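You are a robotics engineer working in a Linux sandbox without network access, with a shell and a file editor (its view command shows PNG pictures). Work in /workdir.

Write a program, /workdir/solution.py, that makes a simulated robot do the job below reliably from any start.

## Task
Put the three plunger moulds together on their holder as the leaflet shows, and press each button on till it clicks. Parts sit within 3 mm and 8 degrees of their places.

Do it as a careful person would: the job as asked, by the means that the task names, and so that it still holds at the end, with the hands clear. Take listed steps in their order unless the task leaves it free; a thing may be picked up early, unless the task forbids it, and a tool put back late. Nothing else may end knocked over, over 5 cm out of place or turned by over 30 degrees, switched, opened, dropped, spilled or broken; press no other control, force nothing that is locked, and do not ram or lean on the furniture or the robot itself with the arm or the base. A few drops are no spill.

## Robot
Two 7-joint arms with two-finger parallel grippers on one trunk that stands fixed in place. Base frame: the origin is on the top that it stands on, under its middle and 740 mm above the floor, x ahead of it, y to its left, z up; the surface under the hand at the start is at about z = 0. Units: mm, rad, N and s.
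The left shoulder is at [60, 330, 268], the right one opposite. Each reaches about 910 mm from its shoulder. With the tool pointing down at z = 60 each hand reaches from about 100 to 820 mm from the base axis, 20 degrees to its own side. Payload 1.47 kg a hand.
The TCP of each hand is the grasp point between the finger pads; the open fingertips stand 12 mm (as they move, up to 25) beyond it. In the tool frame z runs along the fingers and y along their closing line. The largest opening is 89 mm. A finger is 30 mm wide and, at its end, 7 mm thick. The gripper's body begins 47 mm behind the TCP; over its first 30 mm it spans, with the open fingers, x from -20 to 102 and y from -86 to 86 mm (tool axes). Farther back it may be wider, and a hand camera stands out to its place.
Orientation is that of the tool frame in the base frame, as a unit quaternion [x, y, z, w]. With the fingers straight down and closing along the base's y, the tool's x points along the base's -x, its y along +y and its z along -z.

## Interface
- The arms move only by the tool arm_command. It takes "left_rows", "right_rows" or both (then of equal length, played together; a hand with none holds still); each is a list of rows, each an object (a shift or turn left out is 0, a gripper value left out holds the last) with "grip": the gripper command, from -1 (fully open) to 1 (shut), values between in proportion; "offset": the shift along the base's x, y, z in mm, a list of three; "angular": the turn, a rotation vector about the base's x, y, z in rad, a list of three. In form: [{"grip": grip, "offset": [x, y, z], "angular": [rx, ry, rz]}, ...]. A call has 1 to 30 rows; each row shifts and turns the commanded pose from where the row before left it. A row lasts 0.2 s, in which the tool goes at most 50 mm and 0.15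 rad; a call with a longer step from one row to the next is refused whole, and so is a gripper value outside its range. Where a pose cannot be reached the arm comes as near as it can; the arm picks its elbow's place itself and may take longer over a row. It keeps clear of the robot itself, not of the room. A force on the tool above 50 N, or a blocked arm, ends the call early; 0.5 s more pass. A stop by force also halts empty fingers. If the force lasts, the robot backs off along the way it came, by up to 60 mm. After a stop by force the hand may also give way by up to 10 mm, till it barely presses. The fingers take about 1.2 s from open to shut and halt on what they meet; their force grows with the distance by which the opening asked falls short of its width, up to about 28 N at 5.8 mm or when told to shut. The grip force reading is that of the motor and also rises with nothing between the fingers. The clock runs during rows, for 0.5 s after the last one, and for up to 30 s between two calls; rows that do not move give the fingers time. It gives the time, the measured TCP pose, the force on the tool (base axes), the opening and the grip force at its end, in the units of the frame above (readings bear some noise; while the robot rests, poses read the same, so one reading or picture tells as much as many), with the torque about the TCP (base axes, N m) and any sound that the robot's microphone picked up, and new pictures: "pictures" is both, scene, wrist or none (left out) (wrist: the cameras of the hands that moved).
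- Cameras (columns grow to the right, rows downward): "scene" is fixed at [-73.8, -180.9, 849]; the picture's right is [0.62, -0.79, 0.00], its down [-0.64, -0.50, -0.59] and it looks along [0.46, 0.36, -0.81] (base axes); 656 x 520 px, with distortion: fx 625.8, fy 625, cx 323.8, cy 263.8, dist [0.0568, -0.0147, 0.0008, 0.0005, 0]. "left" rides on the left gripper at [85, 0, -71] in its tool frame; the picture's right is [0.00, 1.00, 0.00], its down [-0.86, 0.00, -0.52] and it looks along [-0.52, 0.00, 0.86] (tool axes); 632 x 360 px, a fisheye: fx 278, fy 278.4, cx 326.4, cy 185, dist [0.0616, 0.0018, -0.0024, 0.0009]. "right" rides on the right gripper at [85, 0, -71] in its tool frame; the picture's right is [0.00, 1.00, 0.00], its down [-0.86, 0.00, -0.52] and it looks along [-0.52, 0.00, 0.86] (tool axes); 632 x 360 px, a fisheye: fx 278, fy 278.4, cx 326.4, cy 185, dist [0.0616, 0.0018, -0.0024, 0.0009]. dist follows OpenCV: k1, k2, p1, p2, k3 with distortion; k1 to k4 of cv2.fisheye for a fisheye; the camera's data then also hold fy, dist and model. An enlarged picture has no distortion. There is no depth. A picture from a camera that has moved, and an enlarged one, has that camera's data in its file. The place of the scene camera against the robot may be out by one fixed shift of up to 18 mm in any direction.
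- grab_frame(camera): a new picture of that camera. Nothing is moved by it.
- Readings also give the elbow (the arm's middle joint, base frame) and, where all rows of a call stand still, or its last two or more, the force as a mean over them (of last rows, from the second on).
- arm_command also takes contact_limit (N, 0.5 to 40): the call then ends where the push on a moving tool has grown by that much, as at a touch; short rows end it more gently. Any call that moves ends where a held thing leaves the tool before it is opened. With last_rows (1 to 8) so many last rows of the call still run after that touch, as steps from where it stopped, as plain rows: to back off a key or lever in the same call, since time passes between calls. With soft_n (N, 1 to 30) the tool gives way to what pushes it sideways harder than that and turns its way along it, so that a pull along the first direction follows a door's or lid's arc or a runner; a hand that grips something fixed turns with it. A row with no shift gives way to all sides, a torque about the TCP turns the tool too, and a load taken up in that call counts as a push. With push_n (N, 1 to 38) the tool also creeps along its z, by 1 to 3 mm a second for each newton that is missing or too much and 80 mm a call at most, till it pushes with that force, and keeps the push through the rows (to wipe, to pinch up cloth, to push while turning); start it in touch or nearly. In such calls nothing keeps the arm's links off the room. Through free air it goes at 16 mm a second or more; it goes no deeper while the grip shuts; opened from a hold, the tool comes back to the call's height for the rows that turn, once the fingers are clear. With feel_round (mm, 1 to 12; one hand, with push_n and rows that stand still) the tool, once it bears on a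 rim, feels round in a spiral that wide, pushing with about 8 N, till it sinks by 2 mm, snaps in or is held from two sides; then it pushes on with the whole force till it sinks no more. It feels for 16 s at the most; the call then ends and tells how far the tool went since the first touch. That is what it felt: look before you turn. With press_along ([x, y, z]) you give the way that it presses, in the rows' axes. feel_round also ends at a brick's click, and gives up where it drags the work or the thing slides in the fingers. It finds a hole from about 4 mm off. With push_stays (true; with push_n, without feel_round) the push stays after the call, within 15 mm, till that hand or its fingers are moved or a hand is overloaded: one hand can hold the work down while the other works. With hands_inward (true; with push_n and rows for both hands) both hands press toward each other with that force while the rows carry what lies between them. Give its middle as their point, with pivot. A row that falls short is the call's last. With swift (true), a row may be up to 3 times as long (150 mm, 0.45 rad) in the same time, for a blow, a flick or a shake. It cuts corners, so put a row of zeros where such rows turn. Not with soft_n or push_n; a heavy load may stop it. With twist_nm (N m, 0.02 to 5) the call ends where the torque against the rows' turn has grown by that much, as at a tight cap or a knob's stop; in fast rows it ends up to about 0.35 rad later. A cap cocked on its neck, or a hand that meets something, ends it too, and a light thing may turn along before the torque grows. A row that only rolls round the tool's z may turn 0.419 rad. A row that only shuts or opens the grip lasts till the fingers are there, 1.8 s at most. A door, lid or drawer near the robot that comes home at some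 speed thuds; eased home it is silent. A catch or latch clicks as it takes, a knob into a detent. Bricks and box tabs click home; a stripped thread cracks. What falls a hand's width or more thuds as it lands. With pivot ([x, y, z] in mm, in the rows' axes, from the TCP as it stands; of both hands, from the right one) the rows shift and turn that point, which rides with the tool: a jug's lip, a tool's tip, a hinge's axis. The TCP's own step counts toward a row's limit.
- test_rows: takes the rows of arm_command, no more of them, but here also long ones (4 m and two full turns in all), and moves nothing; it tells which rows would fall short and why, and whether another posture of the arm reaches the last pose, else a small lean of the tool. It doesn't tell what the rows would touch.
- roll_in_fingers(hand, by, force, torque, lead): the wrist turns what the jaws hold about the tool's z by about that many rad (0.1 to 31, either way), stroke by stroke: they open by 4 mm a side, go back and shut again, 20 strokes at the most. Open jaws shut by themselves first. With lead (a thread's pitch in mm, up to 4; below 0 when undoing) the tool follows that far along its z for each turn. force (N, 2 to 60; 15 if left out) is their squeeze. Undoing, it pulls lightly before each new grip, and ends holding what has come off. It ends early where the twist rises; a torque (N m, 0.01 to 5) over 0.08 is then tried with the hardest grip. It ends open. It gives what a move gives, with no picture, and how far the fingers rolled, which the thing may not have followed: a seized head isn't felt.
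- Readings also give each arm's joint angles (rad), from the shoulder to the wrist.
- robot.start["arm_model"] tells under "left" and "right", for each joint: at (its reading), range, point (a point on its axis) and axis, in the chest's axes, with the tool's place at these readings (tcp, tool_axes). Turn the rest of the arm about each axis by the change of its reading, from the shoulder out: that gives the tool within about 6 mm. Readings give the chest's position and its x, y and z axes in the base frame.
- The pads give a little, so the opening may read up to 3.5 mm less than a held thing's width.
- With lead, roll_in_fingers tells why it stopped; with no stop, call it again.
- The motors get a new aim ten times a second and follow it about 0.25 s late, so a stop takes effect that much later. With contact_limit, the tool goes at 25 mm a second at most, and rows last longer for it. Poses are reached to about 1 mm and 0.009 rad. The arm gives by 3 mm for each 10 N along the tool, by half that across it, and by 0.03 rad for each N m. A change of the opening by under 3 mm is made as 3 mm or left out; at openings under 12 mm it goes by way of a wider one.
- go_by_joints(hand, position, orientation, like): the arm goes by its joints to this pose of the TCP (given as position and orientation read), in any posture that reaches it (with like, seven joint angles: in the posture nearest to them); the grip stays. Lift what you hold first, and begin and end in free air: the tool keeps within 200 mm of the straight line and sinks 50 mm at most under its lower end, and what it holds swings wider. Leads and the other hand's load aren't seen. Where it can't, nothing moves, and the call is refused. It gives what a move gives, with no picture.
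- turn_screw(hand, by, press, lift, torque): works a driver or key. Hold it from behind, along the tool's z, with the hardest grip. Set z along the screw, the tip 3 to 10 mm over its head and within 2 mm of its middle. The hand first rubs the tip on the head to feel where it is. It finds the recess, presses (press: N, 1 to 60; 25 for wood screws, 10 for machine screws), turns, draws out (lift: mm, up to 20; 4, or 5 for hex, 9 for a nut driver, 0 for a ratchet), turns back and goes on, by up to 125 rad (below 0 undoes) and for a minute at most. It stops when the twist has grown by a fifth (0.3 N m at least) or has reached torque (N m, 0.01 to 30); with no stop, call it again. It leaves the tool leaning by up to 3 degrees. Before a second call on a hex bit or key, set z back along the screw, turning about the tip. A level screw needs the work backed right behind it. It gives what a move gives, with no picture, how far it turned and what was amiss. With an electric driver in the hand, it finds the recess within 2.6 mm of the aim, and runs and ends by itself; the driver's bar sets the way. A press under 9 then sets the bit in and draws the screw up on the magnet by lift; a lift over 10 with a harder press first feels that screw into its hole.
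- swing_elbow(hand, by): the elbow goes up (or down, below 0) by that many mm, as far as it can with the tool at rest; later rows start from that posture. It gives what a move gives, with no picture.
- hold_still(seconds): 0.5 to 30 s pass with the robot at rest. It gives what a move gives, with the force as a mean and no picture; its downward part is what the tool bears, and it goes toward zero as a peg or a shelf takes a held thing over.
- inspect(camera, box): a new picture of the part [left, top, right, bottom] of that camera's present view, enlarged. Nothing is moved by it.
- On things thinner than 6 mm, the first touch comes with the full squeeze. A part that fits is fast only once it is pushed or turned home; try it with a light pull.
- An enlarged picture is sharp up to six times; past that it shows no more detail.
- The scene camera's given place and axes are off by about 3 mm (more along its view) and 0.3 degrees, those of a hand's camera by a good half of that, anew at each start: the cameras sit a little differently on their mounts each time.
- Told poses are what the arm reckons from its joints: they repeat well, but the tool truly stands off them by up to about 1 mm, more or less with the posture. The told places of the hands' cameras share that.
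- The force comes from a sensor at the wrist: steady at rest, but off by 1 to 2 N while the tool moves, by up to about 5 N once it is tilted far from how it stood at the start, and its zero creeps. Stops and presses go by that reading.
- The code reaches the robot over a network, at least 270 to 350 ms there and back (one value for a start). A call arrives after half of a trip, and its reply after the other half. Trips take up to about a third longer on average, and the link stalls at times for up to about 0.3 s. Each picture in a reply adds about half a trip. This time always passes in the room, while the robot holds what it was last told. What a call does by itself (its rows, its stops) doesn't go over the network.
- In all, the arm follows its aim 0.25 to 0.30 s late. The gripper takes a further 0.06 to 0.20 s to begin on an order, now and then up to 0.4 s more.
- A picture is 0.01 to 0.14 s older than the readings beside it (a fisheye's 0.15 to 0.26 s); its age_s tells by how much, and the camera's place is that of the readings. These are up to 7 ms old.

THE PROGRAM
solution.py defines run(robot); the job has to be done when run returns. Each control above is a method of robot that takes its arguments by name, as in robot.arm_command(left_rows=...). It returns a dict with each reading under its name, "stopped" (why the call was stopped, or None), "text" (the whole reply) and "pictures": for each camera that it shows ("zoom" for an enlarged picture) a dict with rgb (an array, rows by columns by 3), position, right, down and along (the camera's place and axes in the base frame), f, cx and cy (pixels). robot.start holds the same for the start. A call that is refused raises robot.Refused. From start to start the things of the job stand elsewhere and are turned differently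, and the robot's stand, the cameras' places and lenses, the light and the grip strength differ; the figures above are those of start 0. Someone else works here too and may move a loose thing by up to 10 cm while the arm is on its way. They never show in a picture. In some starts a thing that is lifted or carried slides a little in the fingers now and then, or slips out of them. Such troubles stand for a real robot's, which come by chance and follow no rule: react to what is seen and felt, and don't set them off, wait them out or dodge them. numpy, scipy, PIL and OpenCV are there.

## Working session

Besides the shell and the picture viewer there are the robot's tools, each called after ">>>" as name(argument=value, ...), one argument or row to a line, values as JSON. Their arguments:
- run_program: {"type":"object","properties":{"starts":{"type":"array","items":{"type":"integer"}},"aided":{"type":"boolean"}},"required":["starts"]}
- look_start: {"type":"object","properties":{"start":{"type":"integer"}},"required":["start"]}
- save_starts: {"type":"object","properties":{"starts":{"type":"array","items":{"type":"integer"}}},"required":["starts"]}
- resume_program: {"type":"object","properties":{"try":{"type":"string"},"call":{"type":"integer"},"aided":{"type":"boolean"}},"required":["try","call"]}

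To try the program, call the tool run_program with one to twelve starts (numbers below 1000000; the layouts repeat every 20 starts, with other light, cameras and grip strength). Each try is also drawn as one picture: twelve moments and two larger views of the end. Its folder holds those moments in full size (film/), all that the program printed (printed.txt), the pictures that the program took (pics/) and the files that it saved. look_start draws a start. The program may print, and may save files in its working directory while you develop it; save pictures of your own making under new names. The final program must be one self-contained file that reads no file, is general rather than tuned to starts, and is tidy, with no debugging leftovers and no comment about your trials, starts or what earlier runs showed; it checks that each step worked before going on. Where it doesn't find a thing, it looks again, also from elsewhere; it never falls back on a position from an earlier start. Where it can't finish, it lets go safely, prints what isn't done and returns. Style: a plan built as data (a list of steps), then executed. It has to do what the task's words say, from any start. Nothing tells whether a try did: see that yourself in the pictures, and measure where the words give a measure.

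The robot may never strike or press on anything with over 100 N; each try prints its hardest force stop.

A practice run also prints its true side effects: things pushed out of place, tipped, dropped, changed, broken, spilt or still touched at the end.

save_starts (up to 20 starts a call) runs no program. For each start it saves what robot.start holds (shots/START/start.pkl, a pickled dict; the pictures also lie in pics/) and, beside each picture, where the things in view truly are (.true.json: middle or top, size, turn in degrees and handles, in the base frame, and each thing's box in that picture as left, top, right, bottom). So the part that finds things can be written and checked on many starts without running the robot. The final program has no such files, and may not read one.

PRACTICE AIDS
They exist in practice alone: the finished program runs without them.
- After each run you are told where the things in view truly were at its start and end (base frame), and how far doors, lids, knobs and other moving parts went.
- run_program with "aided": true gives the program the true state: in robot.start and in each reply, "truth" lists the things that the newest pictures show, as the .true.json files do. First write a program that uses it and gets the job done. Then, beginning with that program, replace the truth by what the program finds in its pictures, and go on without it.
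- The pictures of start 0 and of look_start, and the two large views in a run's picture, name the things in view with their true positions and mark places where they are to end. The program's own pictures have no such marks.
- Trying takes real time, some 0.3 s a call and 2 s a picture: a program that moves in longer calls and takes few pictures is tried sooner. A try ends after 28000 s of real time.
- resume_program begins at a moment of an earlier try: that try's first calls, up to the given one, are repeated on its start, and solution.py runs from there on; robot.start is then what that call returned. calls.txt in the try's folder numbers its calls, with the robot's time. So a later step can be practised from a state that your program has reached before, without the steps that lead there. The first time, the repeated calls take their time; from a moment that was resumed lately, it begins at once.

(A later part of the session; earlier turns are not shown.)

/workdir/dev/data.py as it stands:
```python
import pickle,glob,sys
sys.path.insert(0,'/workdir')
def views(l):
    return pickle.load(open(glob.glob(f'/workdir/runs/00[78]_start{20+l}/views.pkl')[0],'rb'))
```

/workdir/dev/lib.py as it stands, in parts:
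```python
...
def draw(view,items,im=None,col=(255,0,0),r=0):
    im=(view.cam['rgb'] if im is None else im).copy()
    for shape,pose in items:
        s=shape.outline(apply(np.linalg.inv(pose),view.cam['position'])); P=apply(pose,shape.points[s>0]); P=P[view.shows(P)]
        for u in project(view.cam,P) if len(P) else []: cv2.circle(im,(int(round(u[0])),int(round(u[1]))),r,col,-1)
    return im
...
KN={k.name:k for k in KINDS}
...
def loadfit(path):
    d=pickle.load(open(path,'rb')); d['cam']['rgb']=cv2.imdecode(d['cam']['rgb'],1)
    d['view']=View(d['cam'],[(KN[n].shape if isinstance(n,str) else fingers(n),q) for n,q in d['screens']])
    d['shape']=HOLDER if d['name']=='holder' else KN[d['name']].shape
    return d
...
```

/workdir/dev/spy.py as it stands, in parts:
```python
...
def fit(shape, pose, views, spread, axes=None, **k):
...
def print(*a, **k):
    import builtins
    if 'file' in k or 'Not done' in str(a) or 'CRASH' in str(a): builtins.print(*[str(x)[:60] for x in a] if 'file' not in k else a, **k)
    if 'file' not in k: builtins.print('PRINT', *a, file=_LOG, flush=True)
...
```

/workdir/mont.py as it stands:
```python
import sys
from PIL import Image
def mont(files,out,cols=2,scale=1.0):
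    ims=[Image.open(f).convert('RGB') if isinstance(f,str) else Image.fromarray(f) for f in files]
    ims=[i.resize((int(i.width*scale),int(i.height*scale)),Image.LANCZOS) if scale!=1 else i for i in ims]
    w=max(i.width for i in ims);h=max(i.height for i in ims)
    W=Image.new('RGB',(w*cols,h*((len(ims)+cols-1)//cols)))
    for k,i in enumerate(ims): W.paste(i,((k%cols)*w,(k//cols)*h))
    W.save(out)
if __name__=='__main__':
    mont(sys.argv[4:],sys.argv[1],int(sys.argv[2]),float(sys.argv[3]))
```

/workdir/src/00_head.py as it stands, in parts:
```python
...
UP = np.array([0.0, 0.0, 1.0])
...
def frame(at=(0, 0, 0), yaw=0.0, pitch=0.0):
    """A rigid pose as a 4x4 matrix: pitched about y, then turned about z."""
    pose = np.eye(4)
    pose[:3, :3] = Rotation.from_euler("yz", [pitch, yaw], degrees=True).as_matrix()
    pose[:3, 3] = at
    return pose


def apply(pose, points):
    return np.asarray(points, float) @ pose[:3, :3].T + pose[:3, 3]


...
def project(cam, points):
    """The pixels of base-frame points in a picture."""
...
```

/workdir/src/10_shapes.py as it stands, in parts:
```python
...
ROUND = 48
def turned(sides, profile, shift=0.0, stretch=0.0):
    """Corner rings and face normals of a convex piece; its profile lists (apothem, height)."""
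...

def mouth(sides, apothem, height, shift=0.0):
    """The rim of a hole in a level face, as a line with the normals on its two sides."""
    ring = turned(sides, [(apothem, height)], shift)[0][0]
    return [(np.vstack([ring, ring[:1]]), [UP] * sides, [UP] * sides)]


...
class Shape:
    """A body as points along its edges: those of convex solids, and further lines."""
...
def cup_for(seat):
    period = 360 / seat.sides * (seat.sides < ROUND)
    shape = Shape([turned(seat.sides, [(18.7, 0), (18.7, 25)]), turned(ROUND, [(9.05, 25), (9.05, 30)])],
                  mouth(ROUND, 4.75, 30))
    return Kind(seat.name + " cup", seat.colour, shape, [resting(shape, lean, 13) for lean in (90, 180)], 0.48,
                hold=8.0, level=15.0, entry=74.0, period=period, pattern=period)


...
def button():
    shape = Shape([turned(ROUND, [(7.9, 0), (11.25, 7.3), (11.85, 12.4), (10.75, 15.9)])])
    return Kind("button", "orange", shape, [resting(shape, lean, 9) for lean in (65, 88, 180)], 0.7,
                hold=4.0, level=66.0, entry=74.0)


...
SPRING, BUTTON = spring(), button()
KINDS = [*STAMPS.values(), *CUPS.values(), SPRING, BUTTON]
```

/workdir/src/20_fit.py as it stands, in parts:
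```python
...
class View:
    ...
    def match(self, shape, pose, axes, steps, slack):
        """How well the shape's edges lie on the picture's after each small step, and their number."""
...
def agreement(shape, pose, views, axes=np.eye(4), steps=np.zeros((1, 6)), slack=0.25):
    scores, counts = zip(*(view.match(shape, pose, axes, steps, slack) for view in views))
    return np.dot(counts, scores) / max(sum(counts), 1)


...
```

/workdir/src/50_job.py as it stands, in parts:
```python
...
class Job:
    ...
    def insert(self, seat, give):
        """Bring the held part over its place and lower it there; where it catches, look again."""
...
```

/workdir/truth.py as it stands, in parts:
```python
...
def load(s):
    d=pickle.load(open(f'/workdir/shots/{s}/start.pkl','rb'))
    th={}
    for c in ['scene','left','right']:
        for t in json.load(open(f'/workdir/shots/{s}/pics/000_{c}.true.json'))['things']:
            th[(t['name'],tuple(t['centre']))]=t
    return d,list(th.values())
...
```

```bash
cd /workdir; ls dev runs; cat dev/spy.py; cat dev/sab.py; cat dev/s20.py; cat dev/show.py; cat dev/rep2.py; nproc
```

```text
dev:
base.py
data.py
dims.py
dims2.py
dims3.py
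dims4.py
e1.py
e2.py
e3.py
e4.py
e5.py
fit.py
lib.py
p1.py
p2.py
rep.py
rep2.py
s1.py
s10.py
s11.py
s12.py
s13.py
s14.py
s15.py
s16.py
s17.py
s18.py
s19.py
s2.py
s20.py
s21.py
s3.py
s4.py
s5.py
s6.py
s7.py
s8.py
s9.py
sab.py
shape.py
show.py
smoke.py
spy.py
t1.py
t2.py
t3.py
t4.py
t5.py
t6.py
t7.py
t8.py
x1.py

runs:
002_start0
003_start0
004_start0
005_start0
006_start0
007_start20
007_start21
007_start22
007_start23
007_start24
007_start25
007_start26
007_start27
007_start28
007_start29
008_start30
008_start31
008_start32
008_start33
008_start34
008_start35
008_start36
008_start37
008_start38
008_start39
009_start42
009_start43
010_start42
010_start44
010_start45
010_start46
011_start40
011_start41
011_start43
011_start47
011_start48
011_start49
012_start40
013_start41
013_start43
013_start47
013_start48
013_start49
013_start50
013_start51
013_start52
013_start53
013_start54
013_start55
013_start56
014_start41
015_start57
015_start58
015_start59
015_start60
015_start61
015_start62
015_start63
015_start64
015_start65
015_start66
015_start67
015_start68
016_start68
017_start64
018_start69
018_start74
018_start77
018_start78
018_start79
018_start80
018_start81
018_start82
018_start84
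018_start85
018_start87
018_start88
019_start100
019_start89
019_start90
019_start91
019_start92
019_start93
019_start94
019_start95
019_start96
019_start97
019_start98
019_start99


# ---- development instrumentation (not part of the final program)
import pickle, sys, time, traceback, os
np.set_printoptions(precision=1, suppress=True, linewidth=200)
_LOG = open('log.txt', 'w'); _ST = {'truth': [], 'n': 0, 'depth': 0, 'r': None}
_SAB = []
def LOG(*a):
    print(*a, file=_LOG, flush=True)
def _desc(p): return np.r_[p[:3, 3], bearing(p[:3, 0]), tilt(p)]
def _caller():
    f = sys._getframe(2); out = []
    while f and len(out) < 3:
        if not f.f_code.co_name.startswith(('_', '<')) and f.f_code.co_name not in ('go', 'command', 'call'): out.append(f.f_code.co_name)
        f = f.f_back
    return '<'.join(out)
class _Spy:
    def __init__(s, robot): s._r = robot; s.start = robot.start; s.Refused = robot.Refused; s.calls = 0
    def __getattr__(s, name):
        def _call(**k):
            r = getattr(s._r, name)(**k) if not _SAB or name != 'arm_command' else _SAB[0](s._r, k, _caller()); s.calls += 1
            if r.get('truth'):
                _ST['truth'] = r['truth']
                for t in r['truth'] if name == 'grab_frame' else []:
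                    z = {'stamp': (32, 42), 'cup': (15, 30), 'spring': (10, 55), 'button': (8, 74)}.get(t['name'].split()[-1])
                    key = str(t['name']) + str(t['centre'])
                    if z and key not in _ST and (t['centre'][2] not in z or t['tilt'] > 2): _ST[key] = 1; LOG('ODD', {a: b for a, b in t.items() if a != 'box'})
            if name == 'test_rows': LOG('#%d' % s.calls, 'test', 'ok' if 'would fall short' not in r['text'] else r['text'][:260].replace('\n', ' '))
            elif 'time_s' in r and name not in ('inspect', 'grab_frame'):
                h = 'left' if 'left_rows' in k or k.get('hand') == 'left' else 'right'
                extra = {a: b for a, b in r.items() if 'sound' in a or 'heard' in a}
                snd = [l for l in r['text'].split('\n') if any(w in l for w in ('click', 'thud', 'sound', 'short', 'crack'))]
                LOG('#%d' % s.calls, 't%.0f' % r['time_s'], _caller(), h[0], np.array(r[h + '_position']), 'F', np.array(r[h + '_contact_force']), 'w', r[h + '_grip_width'], r[h + '_gripper_force'], 'E', np.array(r[h + '_elbow']).astype(int), r['stopped'] or '', extra or '', ' '.join(snd)[:200])
            return r
        return _call
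_fit0 = fit
def fit(shape, pose, views, spread, axes=None, **k):
    p, s = _fit0(shape, pose, views, spread, axes, **k)
    if not isinstance(views[0], Overview) and shape is not OPEN_FINGERS:
        name = next((kd.name for kd in KINDS if kd.shape is shape), 'holder'); mid = apply(p, UP * shape.height / 2); msg = ''
        if name != 'holder':
            T = [t for t in _ST['truth'] if name.split()[-1] in t['name']]
            if T:
                t = min(T, key=lambda t: np.linalg.norm(t['centre'] - mid)); msg = 'err %s yaw %.1f %s' % (mid - t['centre'], wrap(bearing(p[:3, 0]) - t['yaw'], 30), t['name'])
        v = views[0]
        if not hasattr(v, '_id'):
            _ST['n'] += 1; v._id = _ST['n']
            pickle.dump(dict(name=name, guess=pose, pose=p, spread=spread, axes=axes, who=_caller(), truth=_ST['truth'], cam={**v.cam, 'rgb': cv2.imencode('.jpg', v.cam['rgb'], [1, 97])[1]},
                             screens=[(next((kd.name for kd in KINDS if kd.shape is sh), None) or round(2 * (abs(sh.corners[0][:, 1]).min() + 1)), q) for sh, q in v.screens]), open('fit%03d.pkl' % v._id, 'wb'))
        if 'recognise' not in _caller(): LOG('   fit%03d' % v._id, _caller().split('<')[0], name, _desc(p), 'moved', _desc(p)[:4] - _desc(pose)[:4], 's%.2f' % s, msg)
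    return p, s
fit.__doc__ = _fit0.__doc__
_rec0 = recognise
def recognise(kinds, at, views, **k):
    t = _rec0(kinds, at, views, **k)
    if not isinstance(views[0], Overview):
        T = min(_ST['truth'], key=lambda q: np.linalg.norm(q['centre'] - t.middle), default=None)
        LOG('   fit%03d examine' % views[0]._id, k or '', t.kind.name, _desc(t.pose), 's%.2f' % t.score, T and 'err %s %s' % (t.middle - T['centre'], T['name']))
    return t
_Chart0 = Chart.__init__
def _chart(s, views):
    _ST['depth'] += 1
    pickle.dump([({**v.cam, 'rgb': cv2.imencode('.jpg', v.cam['rgb'], [1, 98])[1]}, v.screens[0][1]) for v in views], open('survey%d.pkl' % _ST['depth'], 'wb'))
    _Chart0(s, views)
Chart.__init__ = _chart
_survey0 = Job.survey
def _survey(s, *a, **k):
    _survey0(s, *a, **k); LOG('SURVEY', _desc(s.holder), ' '.join('%s(%d,%d;%d)%.2f' % (t.kind.name, *t.middle[:2], tilt(t.pose), t.score) for t in s.loose if t.likely))
Job.survey = _survey
_choose0 = Job.choose_grasp
def _choose(s, thing, *a, **k):
    LOG('==', thing.kind.name, thing.middle); r = _choose0(s, thing, *a, **k); LOG('   grasp', s.arm.name, 'price %.1f w %.1f' % r[0][:2], *['(yaw %.0f pitch %.0f)' % w[1:] for w in r[0][2:4]], 'ASIDE' * r[0].aside, 'cpu %.0f' % time.process_time()); return r
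Job.choose_grasp = _choose
def print(*a, **k):
    import builtins
    if 'file' in k or 'Not done' in str(a) or 'CRASH' in str(a): builtins.print(*[str(x)[:60] for x in a] if 'file' not in k else a, **k)
    if 'file' not in k: builtins.print('PRINT', *a, file=_LOG, flush=True)
_run0 = run
def run(robot):
    try: _run0(_Spy(robot))
    except Exception as e: LOG(traceback.format_exc()); print('CRASH', repr(e))

# ---- saboteur: lets a part go in mid-carry
import random as _random
_todo = {}
_Job0 = Job.__init__
def _job(s, robot):
    _Job0(s, robot); _ST['job'] = s
    _random.seed(int(robot.start['pictures']['scene']['rgb'].sum()))
    for k in SABOTAGE: _todo[k] = _random.randrange(3)
Job.__init__ = _job
def _sab(robot, k, who):
    job = _ST['job']
    if who.startswith('follow<carry<insert') and job.held:
        kind = job.held.kind.name.split()[-1]
        _todo[kind] = _todo.get(kind, -1) - 1
        if _todo[kind] == -1:
            key = job.arm.name + '_rows'; rows = k[key]; n = _random.randrange(2, max(3, len(rows) - 1))
            rows = [dict(r) for r in rows[:n + 2]]; rows[n - 1]['grip'] = 1 - 2 * (job.width + 10) / FULL_OPEN
            robot.arm_command(**{key: rows}); r = robot.arm_command(**{key: [{'grip': 1}]})
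            LOG('SABOTAGE', kind, 'row', n, 'of', len(k[key])); r['stopped'] = 'sabotage'; return r
    return robot.arm_command(**k)
_SAB.append(_sab)
SABOTAGE = ['stamp', 'cup', 'spring', 'button']
from lib import *
ims=[]
def case(run,n,kind,pose):
    j=offline(f'/workdir/runs/019_start{run}/survey{n}.pkl')
    t=min(j.loose,key=lambda t:np.linalg.norm(t.middle[:2]-pose[:2,3])); print(run,t.kind.name,t.middle,t.score)
    t.kind,t.pose,t.sure=kind,pose,True
    for s in SEATS:
        for k in (STAMPS[s],CUPS[s]): j.placed[k,s]=Thing(k,j.goal(k,s),1,True)
    rel=j.relief(without=t); sp=rel.bare_spots(j.holder[:3,3]); print(len(sp))
    for nme,a in j.arms.items():
        P=Planner(a,rel); tk=list(P.takes(t,[])); print(nme,len(tk),[(round(p,1),round(w.yaw),w.pitch) for p,_,w in tk][:8],len(P.grasps(t,[],None,sp)))
    i,k=cells(t.middle); im=rel.wide[4][max(i-50,0):i+50,k-50:k+50][::-1,::-1]
    ims.append(cv2.resize(cv2.applyColorMap(np.clip(im*3,0,255).astype(np.uint8),cv2.COLORMAP_TURBO)[...,::-1],(400,400),interpolation=0))
case(100,9,CUPS[SEATS[0]],frame([216.6,-95,17.3],123.7,90))
case(93,7,SPRING,frame([409.5,95.4,6],-48.1,90))
case(96,5,SPRING,frame([352,167,0]))
case(94,len(glob.glob('/workdir/runs/019_start94/survey*')),BUTTON,frame([515,191,0]))
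case(91,len(glob.glob('/workdir/runs/019_start91/survey*')),CUPS[SEATS[0]],frame([17,90,0]))
mont(ims,'/workdir/pics/a.png',5,.8)
from lib import *
ims=[];raw='-r' in sys.argv
for a in sys.argv[1:]:
    if a=='-r': continue
    if 'start' in a: R=rundir(a);continue
    d=loadfit(f'{R}/fit{int(a):03d}.pkl');im=(255*(d['cam']['rgb']/255.)**.75).astype(np.uint8)
    if not raw: im=draw(d['view'],[(d['shape'],d['pose'])],im,r=1)
    cv2.putText(im,a+' '+d['who'].split('<')[0],(5,25),0,.9,(255,255,0),2);ims.append(im)
mont(ims,'/workdir/pics/a.png',min(4,len(ims)),.7)
import sys,glob,re,ast
for d in sorted(glob.glob(f'/workdir/runs/{sys.argv[1]}_*'),key=lambda s:int(s.split('start')[1])):
    L=open(d+'/log.txt').read().split('\n'); out=[]; last=''; prev=None
    for l in L:
        if l.startswith('#'): last=l.split()[0]
        m=None
        if l.startswith('SABOTAGE'): m='\n  '+l[9:].replace('row ','').replace(' of ','/')
        elif l.startswith('ODD'): t=ast.literal_eval(l[4:]); m='[%s %d,%d,%d t%d]'%(t['name'].split()[-1][:3],*t['centre'],t['tilt'])
        elif l.startswith('PRINT') and 'sabotage' not in l: m=re.sub(r'^To [^:]*: ','',l[6:]).replace('the ','').replace(' where one was seen','').replace('had to be set down anew first','ANEW').replace('there is ','')[:42]
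        elif 'Error' in l: m=l
        if m and m==prev and 'ANEW' not in m: out[-1]+='+'
        elif m: out.append((last+' ' if l.startswith('PRINT') else '')+m)
        if m: prev=m
    print('##',d.split('/')[-1],' '.join(out))
2
```

```bash
cd /workdir; cat dev/lib.py; cat dev/s15.py; cat dev/smoke.py; cat dev/rep.py; ls runs/019_start99 | head -30; cat /tmp/sub.py
```

```text
import glob,sys,pickle,time
sys.path.insert(0,'/workdir');sys.path.insert(0,'/workdir/dev')
for _f in sorted(glob.glob('/workdir/src/*.py')): exec(compile(open(_f).read(),_f,'exec'))
from mont import mont
from data import views as survey_views
np.set_printoptions(precision=2,suppress=True,linewidth=160)
def draw(view,items,im=None,col=(255,0,0),r=0):
    im=(view.cam['rgb'] if im is None else im).copy()
    for shape,pose in items:
        s=shape.outline(apply(np.linalg.inv(pose),view.cam['position'])); P=apply(pose,shape.points[s>0]); P=P[view.shows(P)]
        for u in project(view.cam,P) if len(P) else []: cv2.circle(im,(int(round(u[0])),int(round(u[1]))),r,col,-1)
    return im
def L(run,n):
    d=pickle.load(open(f'/workdir/runs/{run}/{n}.pkl','rb')); return d['cam'],d['r']
def desc(p): return np.r_[p[:3,3],bearing(p[:3,0]),tilt(p)]
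R_,S_,H_=SEATS
LENS=np.array([85.3,0,-70.8])
def tool_of(cam):
    c,s=np.cos(np.radians(31.16)),np.sin(np.radians(31.16))
    y=cam['right']; z=unit(c*cam['along']-s*cam['down']); x=np.cross(y,z)
    T=np.eye(4);T[:3,:3]=np.c_[x,y,z];T[:3,3]=cam['position']-T[:3,:3]@LENS;return T
KN={k.name:k for k in KINDS}
def rundir(tag):
    return sorted(glob.glob(f'/workdir/runs/*{tag}'))[-1]
def loadfit(path):
    d=pickle.load(open(path,'rb')); d['cam']['rgb']=cv2.imdecode(d['cam']['rgb'],1)
    d['view']=View(d['cam'],[(KN[n].shape if isinstance(n,str) else fingers(n),q) for n,q in d['screens']])
    d['shape']=HOLDER if d['name']=='holder' else KN[d['name']].shape
    return d
def loadsurvey(path):
    return [Overview({**c,'rgb':cv2.imdecode(c['rgb'],1)},[(fingers(89),p)]) for c,p in pickle.load(open(path,'rb'))]
class _R:
    Refused=RuntimeError
    start=pickle.load(open('/workdir/shots/0/start.pkl','rb'))
def offline(path):
    j=Job(_R); c=Chart(loadsurvey(path)); j.holder=c.holder(); j.loose=c.things(j.holder); j.clutter=c.clutter(j.holder,[t for t in j.loose if t.likely]); j.chart=c; return j
from lib import *
from truth import load
from multiprocessing import Pool
cv2.setNumThreads(1)
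def one(p):
    s=int(p.split('start')[1].split('/')[0]); t0=time.time(); j=offline(p); dt=time.time()-t0
    T=[t for t in load(s%20)[1] if t['name'].split()[-1] in('stamp','cup','spring','button')]
    used=set(); msg=[]; lo={}
    for t in T:
        n=t['name'].replace('mould ',''); c=[x for x in j.loose if np.linalg.norm((x.middle-t['centre'])[:2])<8]
        ok=[x for x in c if x.kind.name==n or 'stamp' in n and 'stamp' in x.kind.name]; used|={id(x) for x in ok}
        if not ok: msg.append('MISS %s%s as %s'%(n,t['centre'][:2],[(x.kind.name,round(x.score,2)) for x in c]))
        else: lo[n.split()[-1]]=min(lo.get(n.split()[-1],9),ok[0].score)
    F=sorted([x for x in j.loose if id(x) not in used],key=lambda x:-x.score)
    return p.split('/')[-2]+' %.0fs '%dt+' '.join('%s%.2f'%(k[:2],v) for k,v in sorted(lo.items()))+' '+' '.join(msg)+' | %d false: '%len(F)+' '.join('%s(%d,%d)%.2f'%(x.kind.name[:3]+x.kind.name.split()[-1][:3],*x.middle[:2],x.score) for x in F[:3])
for r in Pool(2).map(one,sorted(sum([glob.glob(f'/workdir/runs/{a}/survey1.pkl') for a in sys.argv[1:]],[]))): print(r)
"""Kinematic stand-in: catches typos, not physics."""
import sys,os,pickle,random
os.makedirs('/tmp/smoke',exist_ok=True); os.chdir('/tmp/smoke')
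src=open('/workdir/solution.py').read(); exec(compile(src,'/workdir/solution.py','exec'))
S=pickle.load(open('/workdir/shots/0/start.pkl','rb')); P=float(sys.argv[1]) if len(sys.argv)>1 else 0; random.seed(int(sys.argv[2]) if len(sys.argv)>2 else 0)
views=[Overview({**c,'rgb':cv2.imdecode(c['rgb'],1)},[(fingers(89),p)]) for c,p in pickle.load(open('/workdir/runs/015_start60/survey1.pkl','rb'))]
C=Chart(views); H=C.holder(); TH=C.things(H); CL=C.clutter(H,[t for t in TH if t.likely]); W={'w':8}
class Chart:
    def __init__(s,v): pass
    def holder(s): return H
    def things(s,h): return [Thing(t.kind,t.pose,t.score) for t in TH]
    def clutter(s,h,t): return CL.copy()
def _fit0(shape,pose,views,spread,axes=None,**k): return pose,(0.95 if random.random()>P else 0.1)
if 'LOG' not in globals(): fit=_fit0
for t in TH:
    if np.linalg.norm(t.middle[:2]-[158,63])<9: t.kind=STAMPS[SEATS[2]]
def recognise(kinds,at,views,toppled=False):
    t=min(TH,key=lambda t:np.linalg.norm(t.middle-at)); u=random.random()
    return Thing(t.kind,t.pose@random.choice(t.kind.rests) if toppled else t.pose,0.95*t.likely*(u>P))
_p=Job.pick
def _pick(s,t,g): W['w']=g.width; _p(s,t,g)
Job.pick=_pick
class R:
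    Refused=RuntimeError; start=S; n=0
    def __init__(s): s.r=dict(S); s.r['stopped']=None; s.r['text']=''
    def arm_command(s,**k):
        s.r=r=dict(s.r); s.n+=1; r.pop('heard',0); r['stopped']=None
        for h in('left','right'):
            rows=k.get(h+'_rows',[]); assert h+'_rows' not in k or 0<len(rows)<=30
            for row in rows:
                assert np.linalg.norm(row.get('offset',0))<=50 and np.linalg.norm(row.get('angular',0))<=.15,row
                r[h+'_position']=np.add(r[h+'_position'],row.get('offset',0)); r[h+'_orientation']=(Rotation.from_rotvec(row.get('angular',[0,0,0]))*Rotation.from_quat(r[h+'_orientation'])).as_quat()
                if 'grip' in row:
                    assert -1<=row['grip']<=1; w=(1-row['grip'])/2*88.8; r[h+'_grip_width']=w or W['w']; r[h+'_gripper_force']=0 if w else 28
            if rows:
                a=Arm.__new__(Arm); a.base=np.array(S['arm_model'][h]['point'][0][:2]); Y=s.__dict__.setdefault('Y'+h,[a.easy_yaw(S[h+'_position'])+np.sign(S['arm_model'][h]['axis'][6][2])*np.degrees(S[h+'_joint angles'][6])]); Y[0]+=np.degrees(sum(row.get('angular',[0,0,0])[2] for row in rows))
                r[h+'_joint angles']=[0]*6+[np.radians(Y[0]-a.easy_yaw(r[h+'_position']))*np.sign(S['arm_model'][h]['axis'][6][2])]
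                if random.random()<P/3: r[h+'_gripper_force']=0
        if random.random()>P: r['heard']='snap'
        return r
    def test_rows(s,**k): return {'text':'ok'}
    def grab_frame(s,camera): return {'pictures':{camera:S['pictures'][camera]}}
    def inspect(s,camera,box): assert box[0]>=0 and box[2]<=632 and box[3]<=360,box; return {'pictures':{'zoom':S['pictures'][camera]}}
r=R(); run(r); import builtins; builtins.print('calls',r.n)
import sys,glob,re
for d in sorted(glob.glob(f'/workdir/runs/{sys.argv[1]}_*'),key=lambda s:int(s.split('start')[1])):
    L=open(d+'/log.txt').read().split('\n'); n=0
    print('##',d.split('/')[-1],[l for l in L if l.startswith('#') and ' t' in l and 'test' not in l][-1].split()[:2],'snaps',sum("'snap'" in l for l in L),'stops',sum('stopped in' in l for l in L),'failedtests',sum(' test ' in l and 'test ok' not in l for l in L),'surveys',sum(l.startswith('SURVEY') for l in L))
    last=''
    for l in L:
        if l.startswith('#'): last=l.split()[0]
        if l.startswith('PRINT') and 'All three' not in l or 'Error' in l: print('   ',last,l[6:150])
        if l.startswith('ODD'): print('   ',l[:170])
        if 'thud' in l and l.startswith('#'): print('   ',l[:130])
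calls.txt
film
film.png
fit001.pkl
fit002.pkl
fit003.pkl
fit004.pkl
fit005.pkl
fit006.pkl
fit007.pkl
fit008.pkl
fit009.pkl
fit010.pkl
fit011.pkl
fit012.pkl
fit013.pkl
fit014.pkl
fit015.pkl
fit016.pkl
fit017.pkl
fit018.pkl
fit019.pkl
fit020.pkl
fit021.pkl
fit022.pkl
fit023.pkl
fit024.pkl
fit025.pkl
fit026.pkl
fit027.pkl
def sub(f,a,b):
    f='/workdir/'+f; s=open(f).read(); assert s.count(a)==1,(f,a,s.count(a)); open(f,'w').write(s.replace(a,b))
```

```bash
cd /workdir/dev; python show.py 019_start99 -r 80 81 93 94 019_start97 42 54; grep -n "fit080\|fit081\|fit093\|fit094" ../runs/019_start99/log.txt; grep -n "fit042\|fit054" ../runs/019_start97/log.txt
```

```text
463:   fit080 examine  button [322.4 266.6  -0.7   0.    0. ] s0.85 err [ 1.4 -2.4 -0.7] mould button
464:   fit081 examine {'toppled': True} button [320.  268.2  15.9 180.  180. ] s0.78 err [-1.  -0.8 -0.1] mould button
523:   fit093 examine  button [199.5 -99.4  -0.5   0.    0. ] s0.89 err [-1.5 -4.4 -0.5] mould button
524:   fit094 examine {'toppled': True} button [199.3 -96.6  16.2 180.  180. ] s0.89 err [-1.7 -1.6  0.2] mould button
267:   fit042 examine  square cup [154.7 -48.7   4.5  76.6   0. ] s0.64 err [-0.3  0.3  4.5] square mould cup
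323:   fit054 examine  square cup [ 201.9 -171.6    4.4    0.7    0. ] s0.67 err [-0.1 -0.6  4.4] square mould cup
```

View /workdir/pics/a.png

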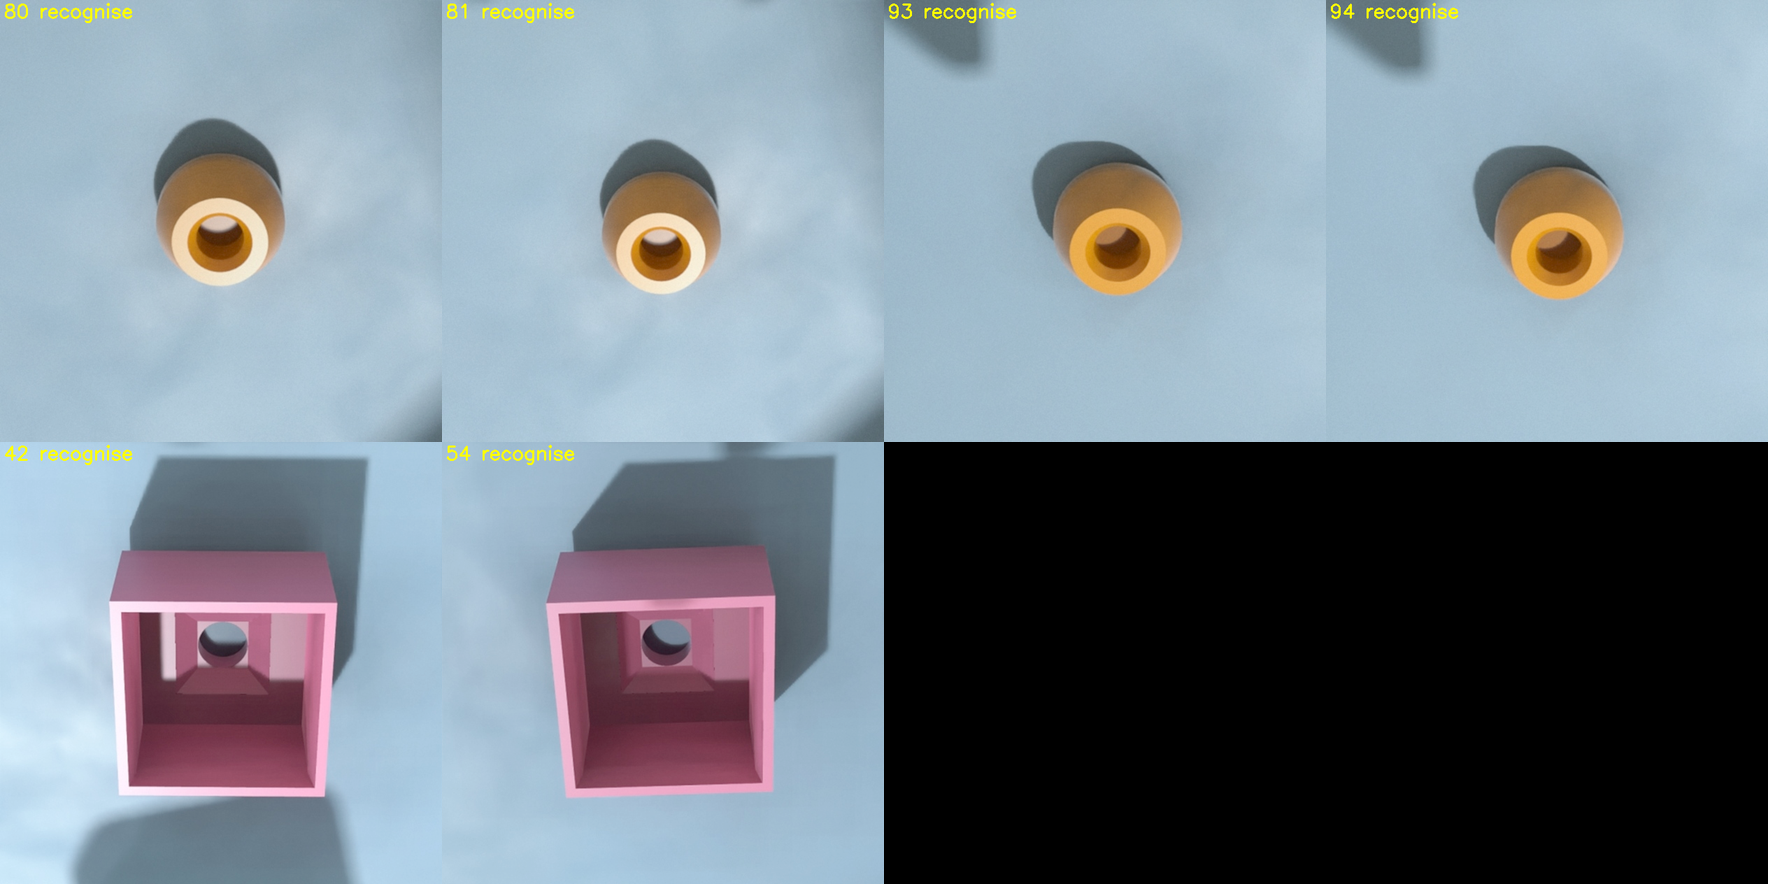

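```bash
cd /workdir; cp -r src /tmp/src_019; python - <<'E'
import sys; sys.path.insert(0,'/tmp'); from sub import sub
sub('src/10_shapes.py','''def mouth(sides, apothem, height, shift=0.0):
    """The rim of a hole in a level face, as a line with the normals on its two sides."""
    ring = turned(sides, [(apothem, height)], shift)[0][0]
    return [(np.vstack([ring, ring[:1]]), [UP] * sides, [UP] * sides)]''','''def mouth(sides, apothem, height, shift=0.0, facing=UP):
    """The rim of a hole in a level face, as a line with the normals on its two sides."""
    ring = turned(sides, [(apothem, height)], shift)[0][0] + 0.05 * facing
    return [(np.vstack([ring, ring[:1]]), [facing] * sides, [facing] * sides)]''')
sub('src/10_shapes.py','''mouth(ROUND, 4.75, 30))''','''mouth(ROUND, 4.75, 30) + mouth(seat.sides, 16.9, 0, facing=-UP))''')
sub('src/10_shapes.py','''(10.75, 15.9)])])''','''(10.75, 15.9)])],
                  mouth(ROUND, 5.3, 0, facing=-UP))''')
E
cat > dev/s22.py <<'E'
from lib import *
import re
from multiprocessing import Pool
cv2.setNumThreads(1)
def one(p):
    d=loadfit(p); out=[]
    k0=KN[d['name']]; at=apply(d['guess'],UP*k0.shape.height/2)
    T=min(d['truth'],key=lambda t:np.linalg.norm((t['centre']-at)[:2]))
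    best={}
    for k in [k for k in KINDS if k.colour==k0.colour]:
        for nm,rest in (('up',np.eye(4)),('inv',k.rests[-1])):
            for yaw in np.arange(0,k.pattern or 1,30):
                pose,s=fit(k.shape,frame([*at[:2],0],yaw)@rest,[d['view']],[4,4,1,0,0,12*bool(k.pattern)])
                if s>best.get(nm,(0,-1))[1]: best[nm]=(pose,s,k)
    pose,s,k=best['inv']
    M=Shape(lines=mouth(ROUND,5.3,0,facing=-UP) if k is BUTTON else mouth({'r':ROUND,'s':4,'h':6}[k.name[0]],16.9,0,facing=-UP))
    return p.split('runs/')[1],k.name,T['name'],round(np.linalg.norm((T['centre']-at)[:2])),round(T['tilt']),round(best['up'][1],2),round(s,2),round(float(agreement(M,pose,[d['view']])[0]),2)
P=[]
for r in sorted(glob.glob('/workdir/runs/01[89]_*')):
    for l in open(r+'/log.txt'):
        m=re.match(r'\s+fit(\d+) examine  (.*cup|button)',l)
        if m: P.append(f'{r}/fit{m[1]}.pkl')
res=Pool(2).map(one,P); pickle.dump(res,open('/tmp/s22.pkl','wb'))
for name in ('round cup','square cup','hexagon cup','button'):
    R=[r for r in res if r[1]==name]; U=[r for r in R if r[3]<8 and r[4]<5 and name.split()[-1] in r[2]]
    a=np.array([r[5:] for r in U]); print(name,len(U),'min',a.min(0),'max',a.max(0),'min gap',(a[:,0]-a[:,1]).min())
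    for r in R:
        if r not in U: print('   ',r)
E
cd dev; time python s22.py
```

```text
round cup 29 min [ 0.76  0.5  -0.  ] max [1.06 0.95 0.46] min gap -0.039999999999999925
    ('019_start100/fit040.pkl', 'round cup', 'round mould cup', 8, 90, 0.22, 0.24, 0.07)
    ('019_start100/fit046.pkl', 'round cup', 'round mould cup', 3, 90, 0.21, 0.26, 0.36)
    ('019_start100/fit051.pkl', 'round cup', 'press die', 1, 0, 0.53, 0.49, 0.59)
    ('019_start100/fit056.pkl', 'round cup', 'press die', 3, 0, 0.31, 0.48, 0.57)
    ('019_start100/fit062.pkl', 'round cup', 'press die', 3, 0, 0.3, 0.43, 0.54)
    ('019_start100/fit067.pkl', 'round cup', 'round mould cup', 1, 90, 0.27, 0.42, 0.42)
    ('019_start91/fit034.pkl', 'round cup', 'press die', 3, 0, 0.52, 0.61, 0.04)
square cup 26 min [ 0.75  0.5  -0.02] max [0.95 0.87 0.43] min gap 0.040000000000000036
    ('019_start93/fit030.pkl', 'square cup', 'square mould cup', 4, 90, 0.25, 0.3, 0.04)
    ('019_start95/fit029.pkl', 'square cup', 'square mould cup', 2, 169, 0.41, 0.55, 0.65)
    ('019_start95/fit034.pkl', 'square cup', 'square mould cup', 2, 169, 0.41, 0.55, 0.66)
    ('019_start95/fit039.pkl', 'square cup', 'square mould cup', 3, 169, 0.51, 0.66, 0.49)
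    ('019_start95/fit047.pkl', 'square cup', 'square mould cup', 2, 169, 0.42, 0.55, 0.67)
    ('019_start97/fit042.pkl', 'square cup', 'square mould cup', 2, 180, 0.66, 0.93, 0.8)
    ('019_start97/fit054.pkl', 'square cup', 'square mould cup', 2, 180, 0.71, 1.0, 0.8)
    ('019_start97/fit066.pkl', 'square cup', 'square mould cup', 1, 180, 0.69, 0.97, 0.72)
    ('019_start97/fit078.pkl', 'square cup', 'square mould cup', 2, 180, 0.69, 0.98, 0.76)
    ('019_start97/fit090.pkl', 'square cup', 'square mould cup', 1, 180, 0.69, 0.98, 0.75)
    ('019_start97/fit102.pkl', 'square cup', 'square mould cup', 3, 180, 0.71, 1.0, 0.8)
    ('019_start97/fit114.pkl', 'square cup', 'square mould cup', 1, 179, 0.68, 0.96, 0.72)
hexagon cup 22 min [ 0.73  0.44 -0.01] max [0.97 0.87 0.31] min gap 0.020000000000000018
button 56 min [ 1.02  0.56 -0.1 ] max [1.26 0.98 0.77] min gap 0.19999999999999996
    ('019_start89/fit083.pkl', 'button', 'mould button', 1, 180, 0.96, 0.86, 0.45)
    ('019_start89/fit096.pkl', 'button', 'mould button', 2, 180, 0.92, 0.86, 0.43)
    ('019_start89/fit103.pkl', 'button', 'mould button', 3, 66, 0.49, 0.34, -0.06)
    ('019_start98/fit084.pkl', 'button', 'mould button', 1, 66, 0.85, 0.56, -0.02)
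    ('019_start99/fit080.pkl', 'button', 'mould button', 2, 180, 0.89, 0.8, 0.48)
    ('019_start99/fit093.pkl', 'button', 'mould button', 2, 180, 0.94, 0.86, 0.49)
    ('019_start99/fit106.pkl', 'button', 'mould button', 2, 180, 0.95, 0.86, 0.49)
    ('019_start99/fit119.pkl', 'button', 'mould button', 2, 180, 0.93, 0.83, 0.48)
    ('019_start99/fit132.pkl', 'button', 'mould button', 2, 180, 0.94, 0.88, 0.52)
    ('019_start99/fit145.pkl', 'button', 'mould button', 2, 180, 0.94, 0.85, 0.48)
    ('019_start99/fit152.pkl', 'button', 'mould button', 2, 180, 0.91, 0.81, 0.47)
    ('019_start99/fit165.pkl', 'button', 'mould button', 2, 180, 0.95, 0.87, 0.48)
real	0m35.876s
user	1m10.041s
sys	0m0.933s
```

```bash
cd /workdir/dev; cat > s23.py <<'E'
from lib import *
res=pickle.load(open('/tmp/s22.pkl','rb'))
B=[r for r in res if r[1]=='button' and r[4]<5]; B.sort(key=lambda r:-r[7]); print([r[5:] for r in B[:8]])
ims=[]
for p in ['019_start99/fit080.pkl','019_start89/fit083.pkl',B[0][0],B[1][0]]:
    d=loadfit('/workdir/runs/'+p); at=apply(d['guess'],UP*8)
    for rest in (np.eye(4),BUTTON.rests[-1]):
        pose,s=fit(BUTTON.shape,frame([*at[:2],0])@rest,[d['view']],[4,4,1,0,0,0])
        im=draw(d['view'],[(BUTTON.shape,pose)],(255*(d['cam']['rgb']/255.)**.75).astype(np.uint8),r=1); c=project(d['cam'],apply(pose,UP*8))[0].astype(int)
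        im=cv2.resize(im[max(c[1]-150,0):c[1]+150,max(c[0]-150,0):c[0]+150],(420,420)); cv2.putText(im,'%.2f z%.1f'%(s,pose[2,3]),(5,25),0,.9,(255,255,0),2); ims.append(im)
mont(ims,'/workdir/pics/a.png',4,1)
E
python s23.py
```

```text
[(1.15, 0.93, 0.77), (1.18, 0.98, 0.72), (1.13, 0.89, 0.62), (1.13, 0.87, 0.45), (1.16, 0.9, 0.37), (1.17, 0.85, 0.36), (1.1, 0.82, 0.33), (1.08, 0.8, 0.32)]
```

View /workdir/pics/a.png

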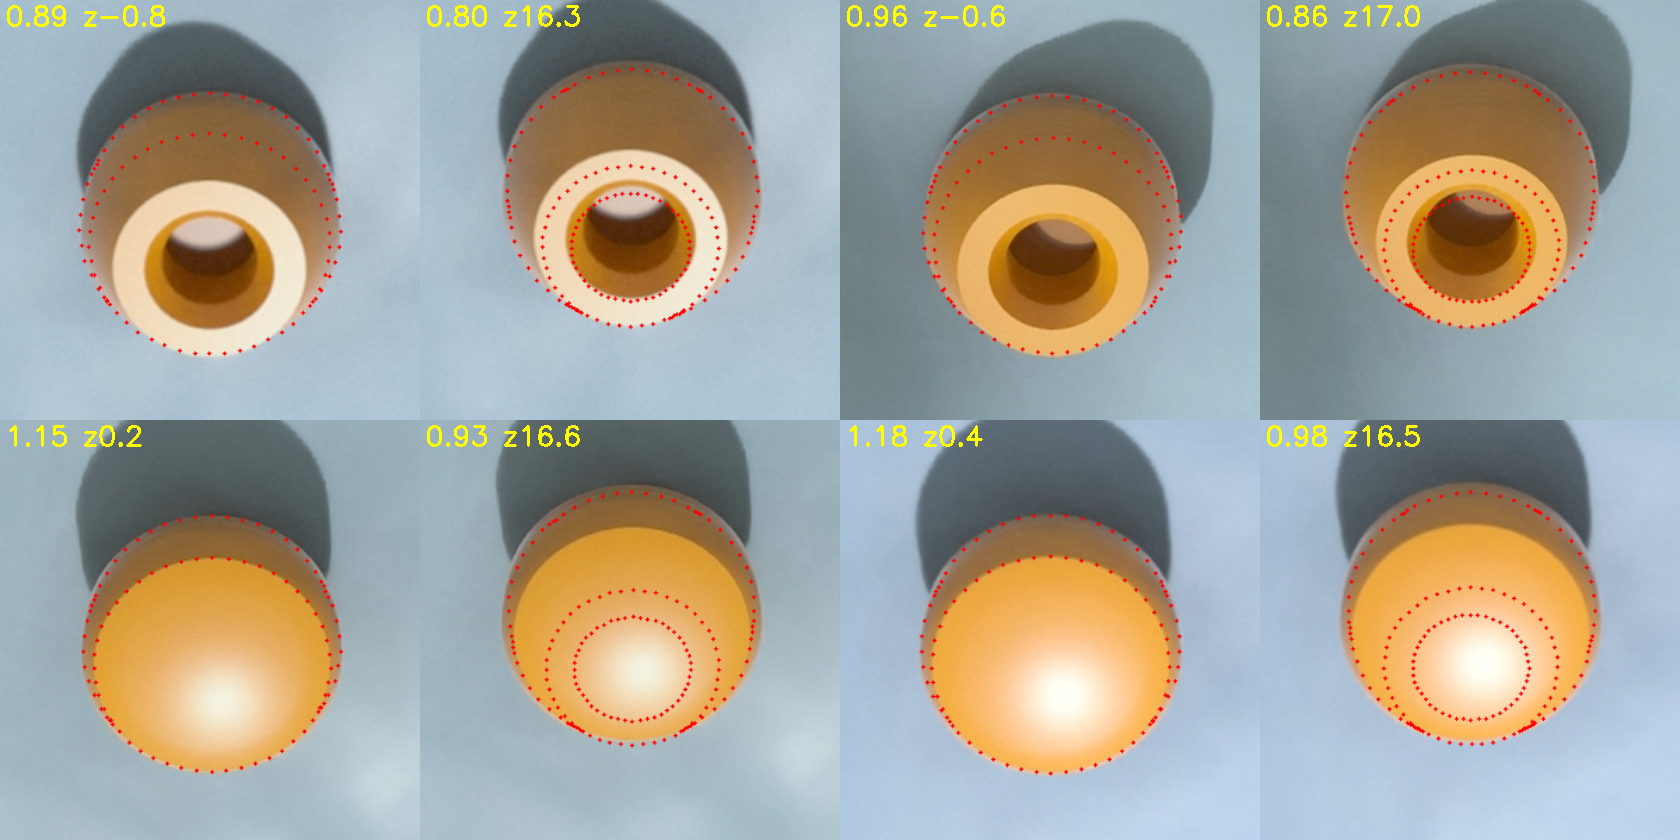

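```bash
cd /workdir/dev; cat > s24.py <<'E'
from lib import *
from scipy.optimize import minimize
res=pickle.load(open('/tmp/s22.pkl','rb'))
B=[r for r in res if r[1]=='button']; inv=[r for r in B if r[4]>170][::2]; up=[r for r in B if r[4]<5][::12]
D=[(loadfit('/workdir/runs/'+r[0]),r[4]>170) for r in inv+up]
H=[loadfit(p) for p in sorted(glob.glob('/workdir/runs/018_start7[789]/fit*.pkl'))]
H=[d for d in H if d['name']=='button' and d['who'].startswith(('sight_held','pick'))][::3]
def shape(x): return Shape([turned(ROUND,[(x[0],0),(x[1],x[2]),(x[3],x[4]),(x[5],x[6])])],mouth(ROUND,x[7],0,facing=-UP))
x=np.array([8.7,11.25,7.3,11.85,12.4,10.75,15.9,5.8])
items=[[d['view'],frame([*apply(d['guess'],UP*8)[:2],0])@(BUTTON.rests[-1] if i else np.eye(4)),[4,4,1,0,0,0]] for d,i in D]+[[d['view'],d['pose'],[1,1,1,1,1,0]] for d in H]
for it in range(3):
    S=shape(x); sc=[]
    for q in items: q[1],s=fit(S,q[1],[q[0]],q[2]); sc.append(s)
    print(x,np.array(sc))
    def f(x):
        S=shape(x); return -np.mean([agreement(S,q[1],[q[0]])[0] for q in items])
    x=minimize(f,x,method='Nelder-Mead',options=dict(maxfev=200,initial_simplex=np.vstack([x,x+0.4*np.eye(8)]))).x
print(x)
E
time python s24.py
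```

```text
[ 8.7  11.25  7.3  11.85 12.4  10.75 15.9   5.8 ] [0.95 0.9  0.96 0.96 0.93 1.1  1.13 1.17 1.12 1.11 1.13 1.04 1.16 0.91 1.37 1.08 1.11]
[ 8.55 11.47  7.27 11.87 12.66 10.85 15.71  5.75] [0.95 0.96 0.98 0.95 0.98 1.13 1.15 1.19 1.13 1.14 1.2  1.12 1.21 0.99 1.44 1.18 1.21]
[ 8.54 11.51  7.27 11.95 12.46 10.88 15.64  5.71] [0.97 0.97 1.   0.97 1.   1.13 1.15 1.19 1.14 1.13 1.2  1.14 1.21 1.01 1.44 1.19 1.23]
[ 8.53 11.55  7.31 11.95 12.5  10.9  15.61  5.71]
real	0m29.979s
user	0m28.426s
sys	0m1.473s
```

```bash
cd /workdir; python - <<'E'
import sys; sys.path.insert(0,'/tmp'); from sub import sub
sub('src/10_shapes.py','''[(7.9, 0), (11.25, 7.3), (11.85, 12.4), (10.75, 15.9)])],
                  mouth(ROUND, 5.3, 0, facing=-UP))''','''[(8.5, 0), (11.55, 7.3), (11.95, 12.5), (10.9, 15.8)])],
                  mouth(ROUND, 5.7, 0, facing=-UP))''')
E
sed -i 's/mouth(ROUND,5.3/mouth(ROUND,5.7/' dev/s22.py; cd dev; python s22.py | cut -c1-110 | grep -v "fit1[0-9][0-9]"; cd ..; python - <<'E'
import sys; sys.path.insert(0,'/tmp'); from sub import sub
sub('src/10_shapes.py','''[facing] * sides, [facing] * sides)]''','''[facing] * sides, [-facing] * sides)]''')
E
cd dev; python s22.py | cut -c1-110| grep -v "fit1[0-9][0-9]"
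```

```text
round cup 29 min [ 0.76  0.5  -0.  ] max [1.06 0.95 0.46] min gap -0.039999999999999925
    ('019_start100/fit040.pkl', 'round cup', 'round mould cup', 8, 90, 0.22, 0.24, 0.07)
    ('019_start100/fit046.pkl', 'round cup', 'round mould cup', 3, 90, 0.21, 0.26, 0.36)
    ('019_start100/fit051.pkl', 'round cup', 'press die', 1, 0, 0.53, 0.49, 0.59)
    ('019_start100/fit056.pkl', 'round cup', 'press die', 3, 0, 0.31, 0.48, 0.57)
    ('019_start100/fit062.pkl', 'round cup', 'press die', 3, 0, 0.3, 0.43, 0.54)
    ('019_start100/fit067.pkl', 'round cup', 'round mould cup', 1, 90, 0.27, 0.42, 0.42)
    ('019_start91/fit034.pkl', 'round cup', 'press die', 3, 0, 0.52, 0.61, 0.04)
square cup 26 min [ 0.75  0.5  -0.02] max [0.95 0.87 0.43] min gap 0.040000000000000036
    ('019_start93/fit030.pkl', 'square cup', 'square mould cup', 4, 90, 0.25, 0.3, 0.04)
    ('019_start95/fit029.pkl', 'square cup', 'square mould cup', 2, 169, 0.41, 0.55, 0.65)
    ('019_start95/fit034.pkl', 'square cup', 'square mould cup', 2, 169, 0.41, 0.55, 0.66)
    ('019_start95/fit039.pkl', 'square cup', 'square mould cup', 3, 169, 0.51, 0.66, 0.49)
    ('019_start95/fit047.pkl', 'square cup', 'square mould cup', 2, 169, 0.42, 0.55, 0.67)
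    ('019_start97/fit042.pkl', 'square cup', 'square mould cup', 2, 180, 0.66, 0.93, 0.8)
    ('019_start97/fit054.pkl', 'square cup', 'square mould cup', 2, 180, 0.71, 1.0, 0.8)
    ('019_start97/fit066.pkl', 'square cup', 'square mould cup', 1, 180, 0.69, 0.97, 0.72)
    ('019_start97/fit078.pkl', 'square cup', 'square mould cup', 2, 180, 0.69, 0.98, 0.76)
    ('019_start97/fit090.pkl', 'square cup', 'square mould cup', 1, 180, 0.69, 0.98, 0.75)
hexagon cup 22 min [ 0.73  0.44 -0.01] max [0.97 0.87 0.31] min gap 0.020000000000000018
button 56 min [ 0.98  0.58 -0.11] max [1.22 0.94 0.74] min gap 0.22999999999999998
    ('019_start89/fit083.pkl', 'button', 'mould button', 1, 180, 0.92, 0.96, 0.77)
    ('019_start89/fit096.pkl', 'button', 'mould button', 2, 180, 0.89, 0.91, 0.7)
    ('019_start98/fit084.pkl', 'button', 'mould button', 1, 66, 0.85, 0.74, 0.0)
    ('019_start99/fit080.pkl', 'button', 'mould button', 2, 180, 0.87, 0.95, 0.99)
    ('019_start99/fit093.pkl', 'button', 'mould button', 2, 180, 0.91, 0.97, 0.81)
round cup 29 min [0.75 0.37 0.  ] max [1.05 0.61 0.49] min gap 0.19000000000000006
    ('019_start100/fit040.pkl', 'round cup', 'round mould cup', 8, 90, 0.19, 0.23, 0.26)
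    ('019_start100/fit046.pkl', 'round cup', 'round mould cup', 3, 90, 0.18, 0.28, 0.36)
    ('019_start100/fit051.pkl', 'round cup', 'press die', 1, 0, 0.27, 0.52, 0.61)
    ('019_start100/fit056.pkl', 'round cup', 'press die', 3, 0, 0.27, 0.51, 0.63)
    ('019_start100/fit062.pkl', 'round cup', 'press die', 3, 0, 0.27, 0.47, 0.59)
    ('019_start100/fit067.pkl', 'round cup', 'round mould cup', 1, 90, 0.23, 0.42, 0.44)
    ('019_start91/fit034.pkl', 'round cup', 'press die', 3, 0, 0.43, 0.41, 0.42)
square cup 26 min [ 0.75  0.43 -0.02] max [0.94 0.63 0.56] min gap 0.22999999999999998
    ('019_start93/fit030.pkl', 'square cup', 'square mould cup', 4, 90, 0.24, 0.25, 0.25)
    ('019_start95/fit029.pkl', 'square cup', 'square mould cup', 2, 169, 0.37, 0.58, 0.66)
    ('019_start95/fit034.pkl', 'square cup', 'square mould cup', 2, 169, 0.37, 0.57, 0.66)
    ('019_start95/fit039.pkl', 'square cup', 'square mould cup', 3, 169, 0.41, 0.6, 0.5)
    ('019_start95/fit047.pkl', 'square cup', 'square mould cup', 2, 169, 0.37, 0.58, 0.67)
    ('019_start97/fit042.pkl', 'square cup', 'square mould cup', 2, 180, 0.59, 0.89, 0.82)
    ('019_start97/fit054.pkl', 'square cup', 'square mould cup', 2, 180, 0.63, 0.94, 0.81)
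    ('019_start97/fit066.pkl', 'square cup', 'square mould cup', 1, 180, 0.62, 0.9, 0.74)
    ('019_start97/fit078.pkl', 'square cup', 'square mould cup', 2, 180, 0.61, 0.92, 0.77)
    ('019_start97/fit090.pkl', 'square cup', 'square mould cup', 1, 180, 0.61, 0.92, 0.77)
hexagon cup 22 min [ 0.73  0.36 -0.01] max [0.95 0.65 0.39] min gap 0.19999999999999996
button 56 min [ 0.98  0.42 -0.11] max [1.22 0.88 0.77] min gap 0.27000000000000013
    ('019_start89/fit083.pkl', 'button', 'mould button', 1, 180, 0.92, 0.91, 0.77)
    ('019_start89/fit096.pkl', 'button', 'mould button', 2, 180, 0.89, 0.85, 0.7)
    ('019_start98/fit084.pkl', 'button', 'mould button', 1, 66, 0.85, 0.56, 0.0)
    ('019_start99/fit080.pkl', 'button', 'mould button', 2, 180, 0.87, 0.95, 0.99)
    ('019_start99/fit093.pkl', 'button', 'mould button', 2, 180, 0.91, 0.92, 0.81)
```

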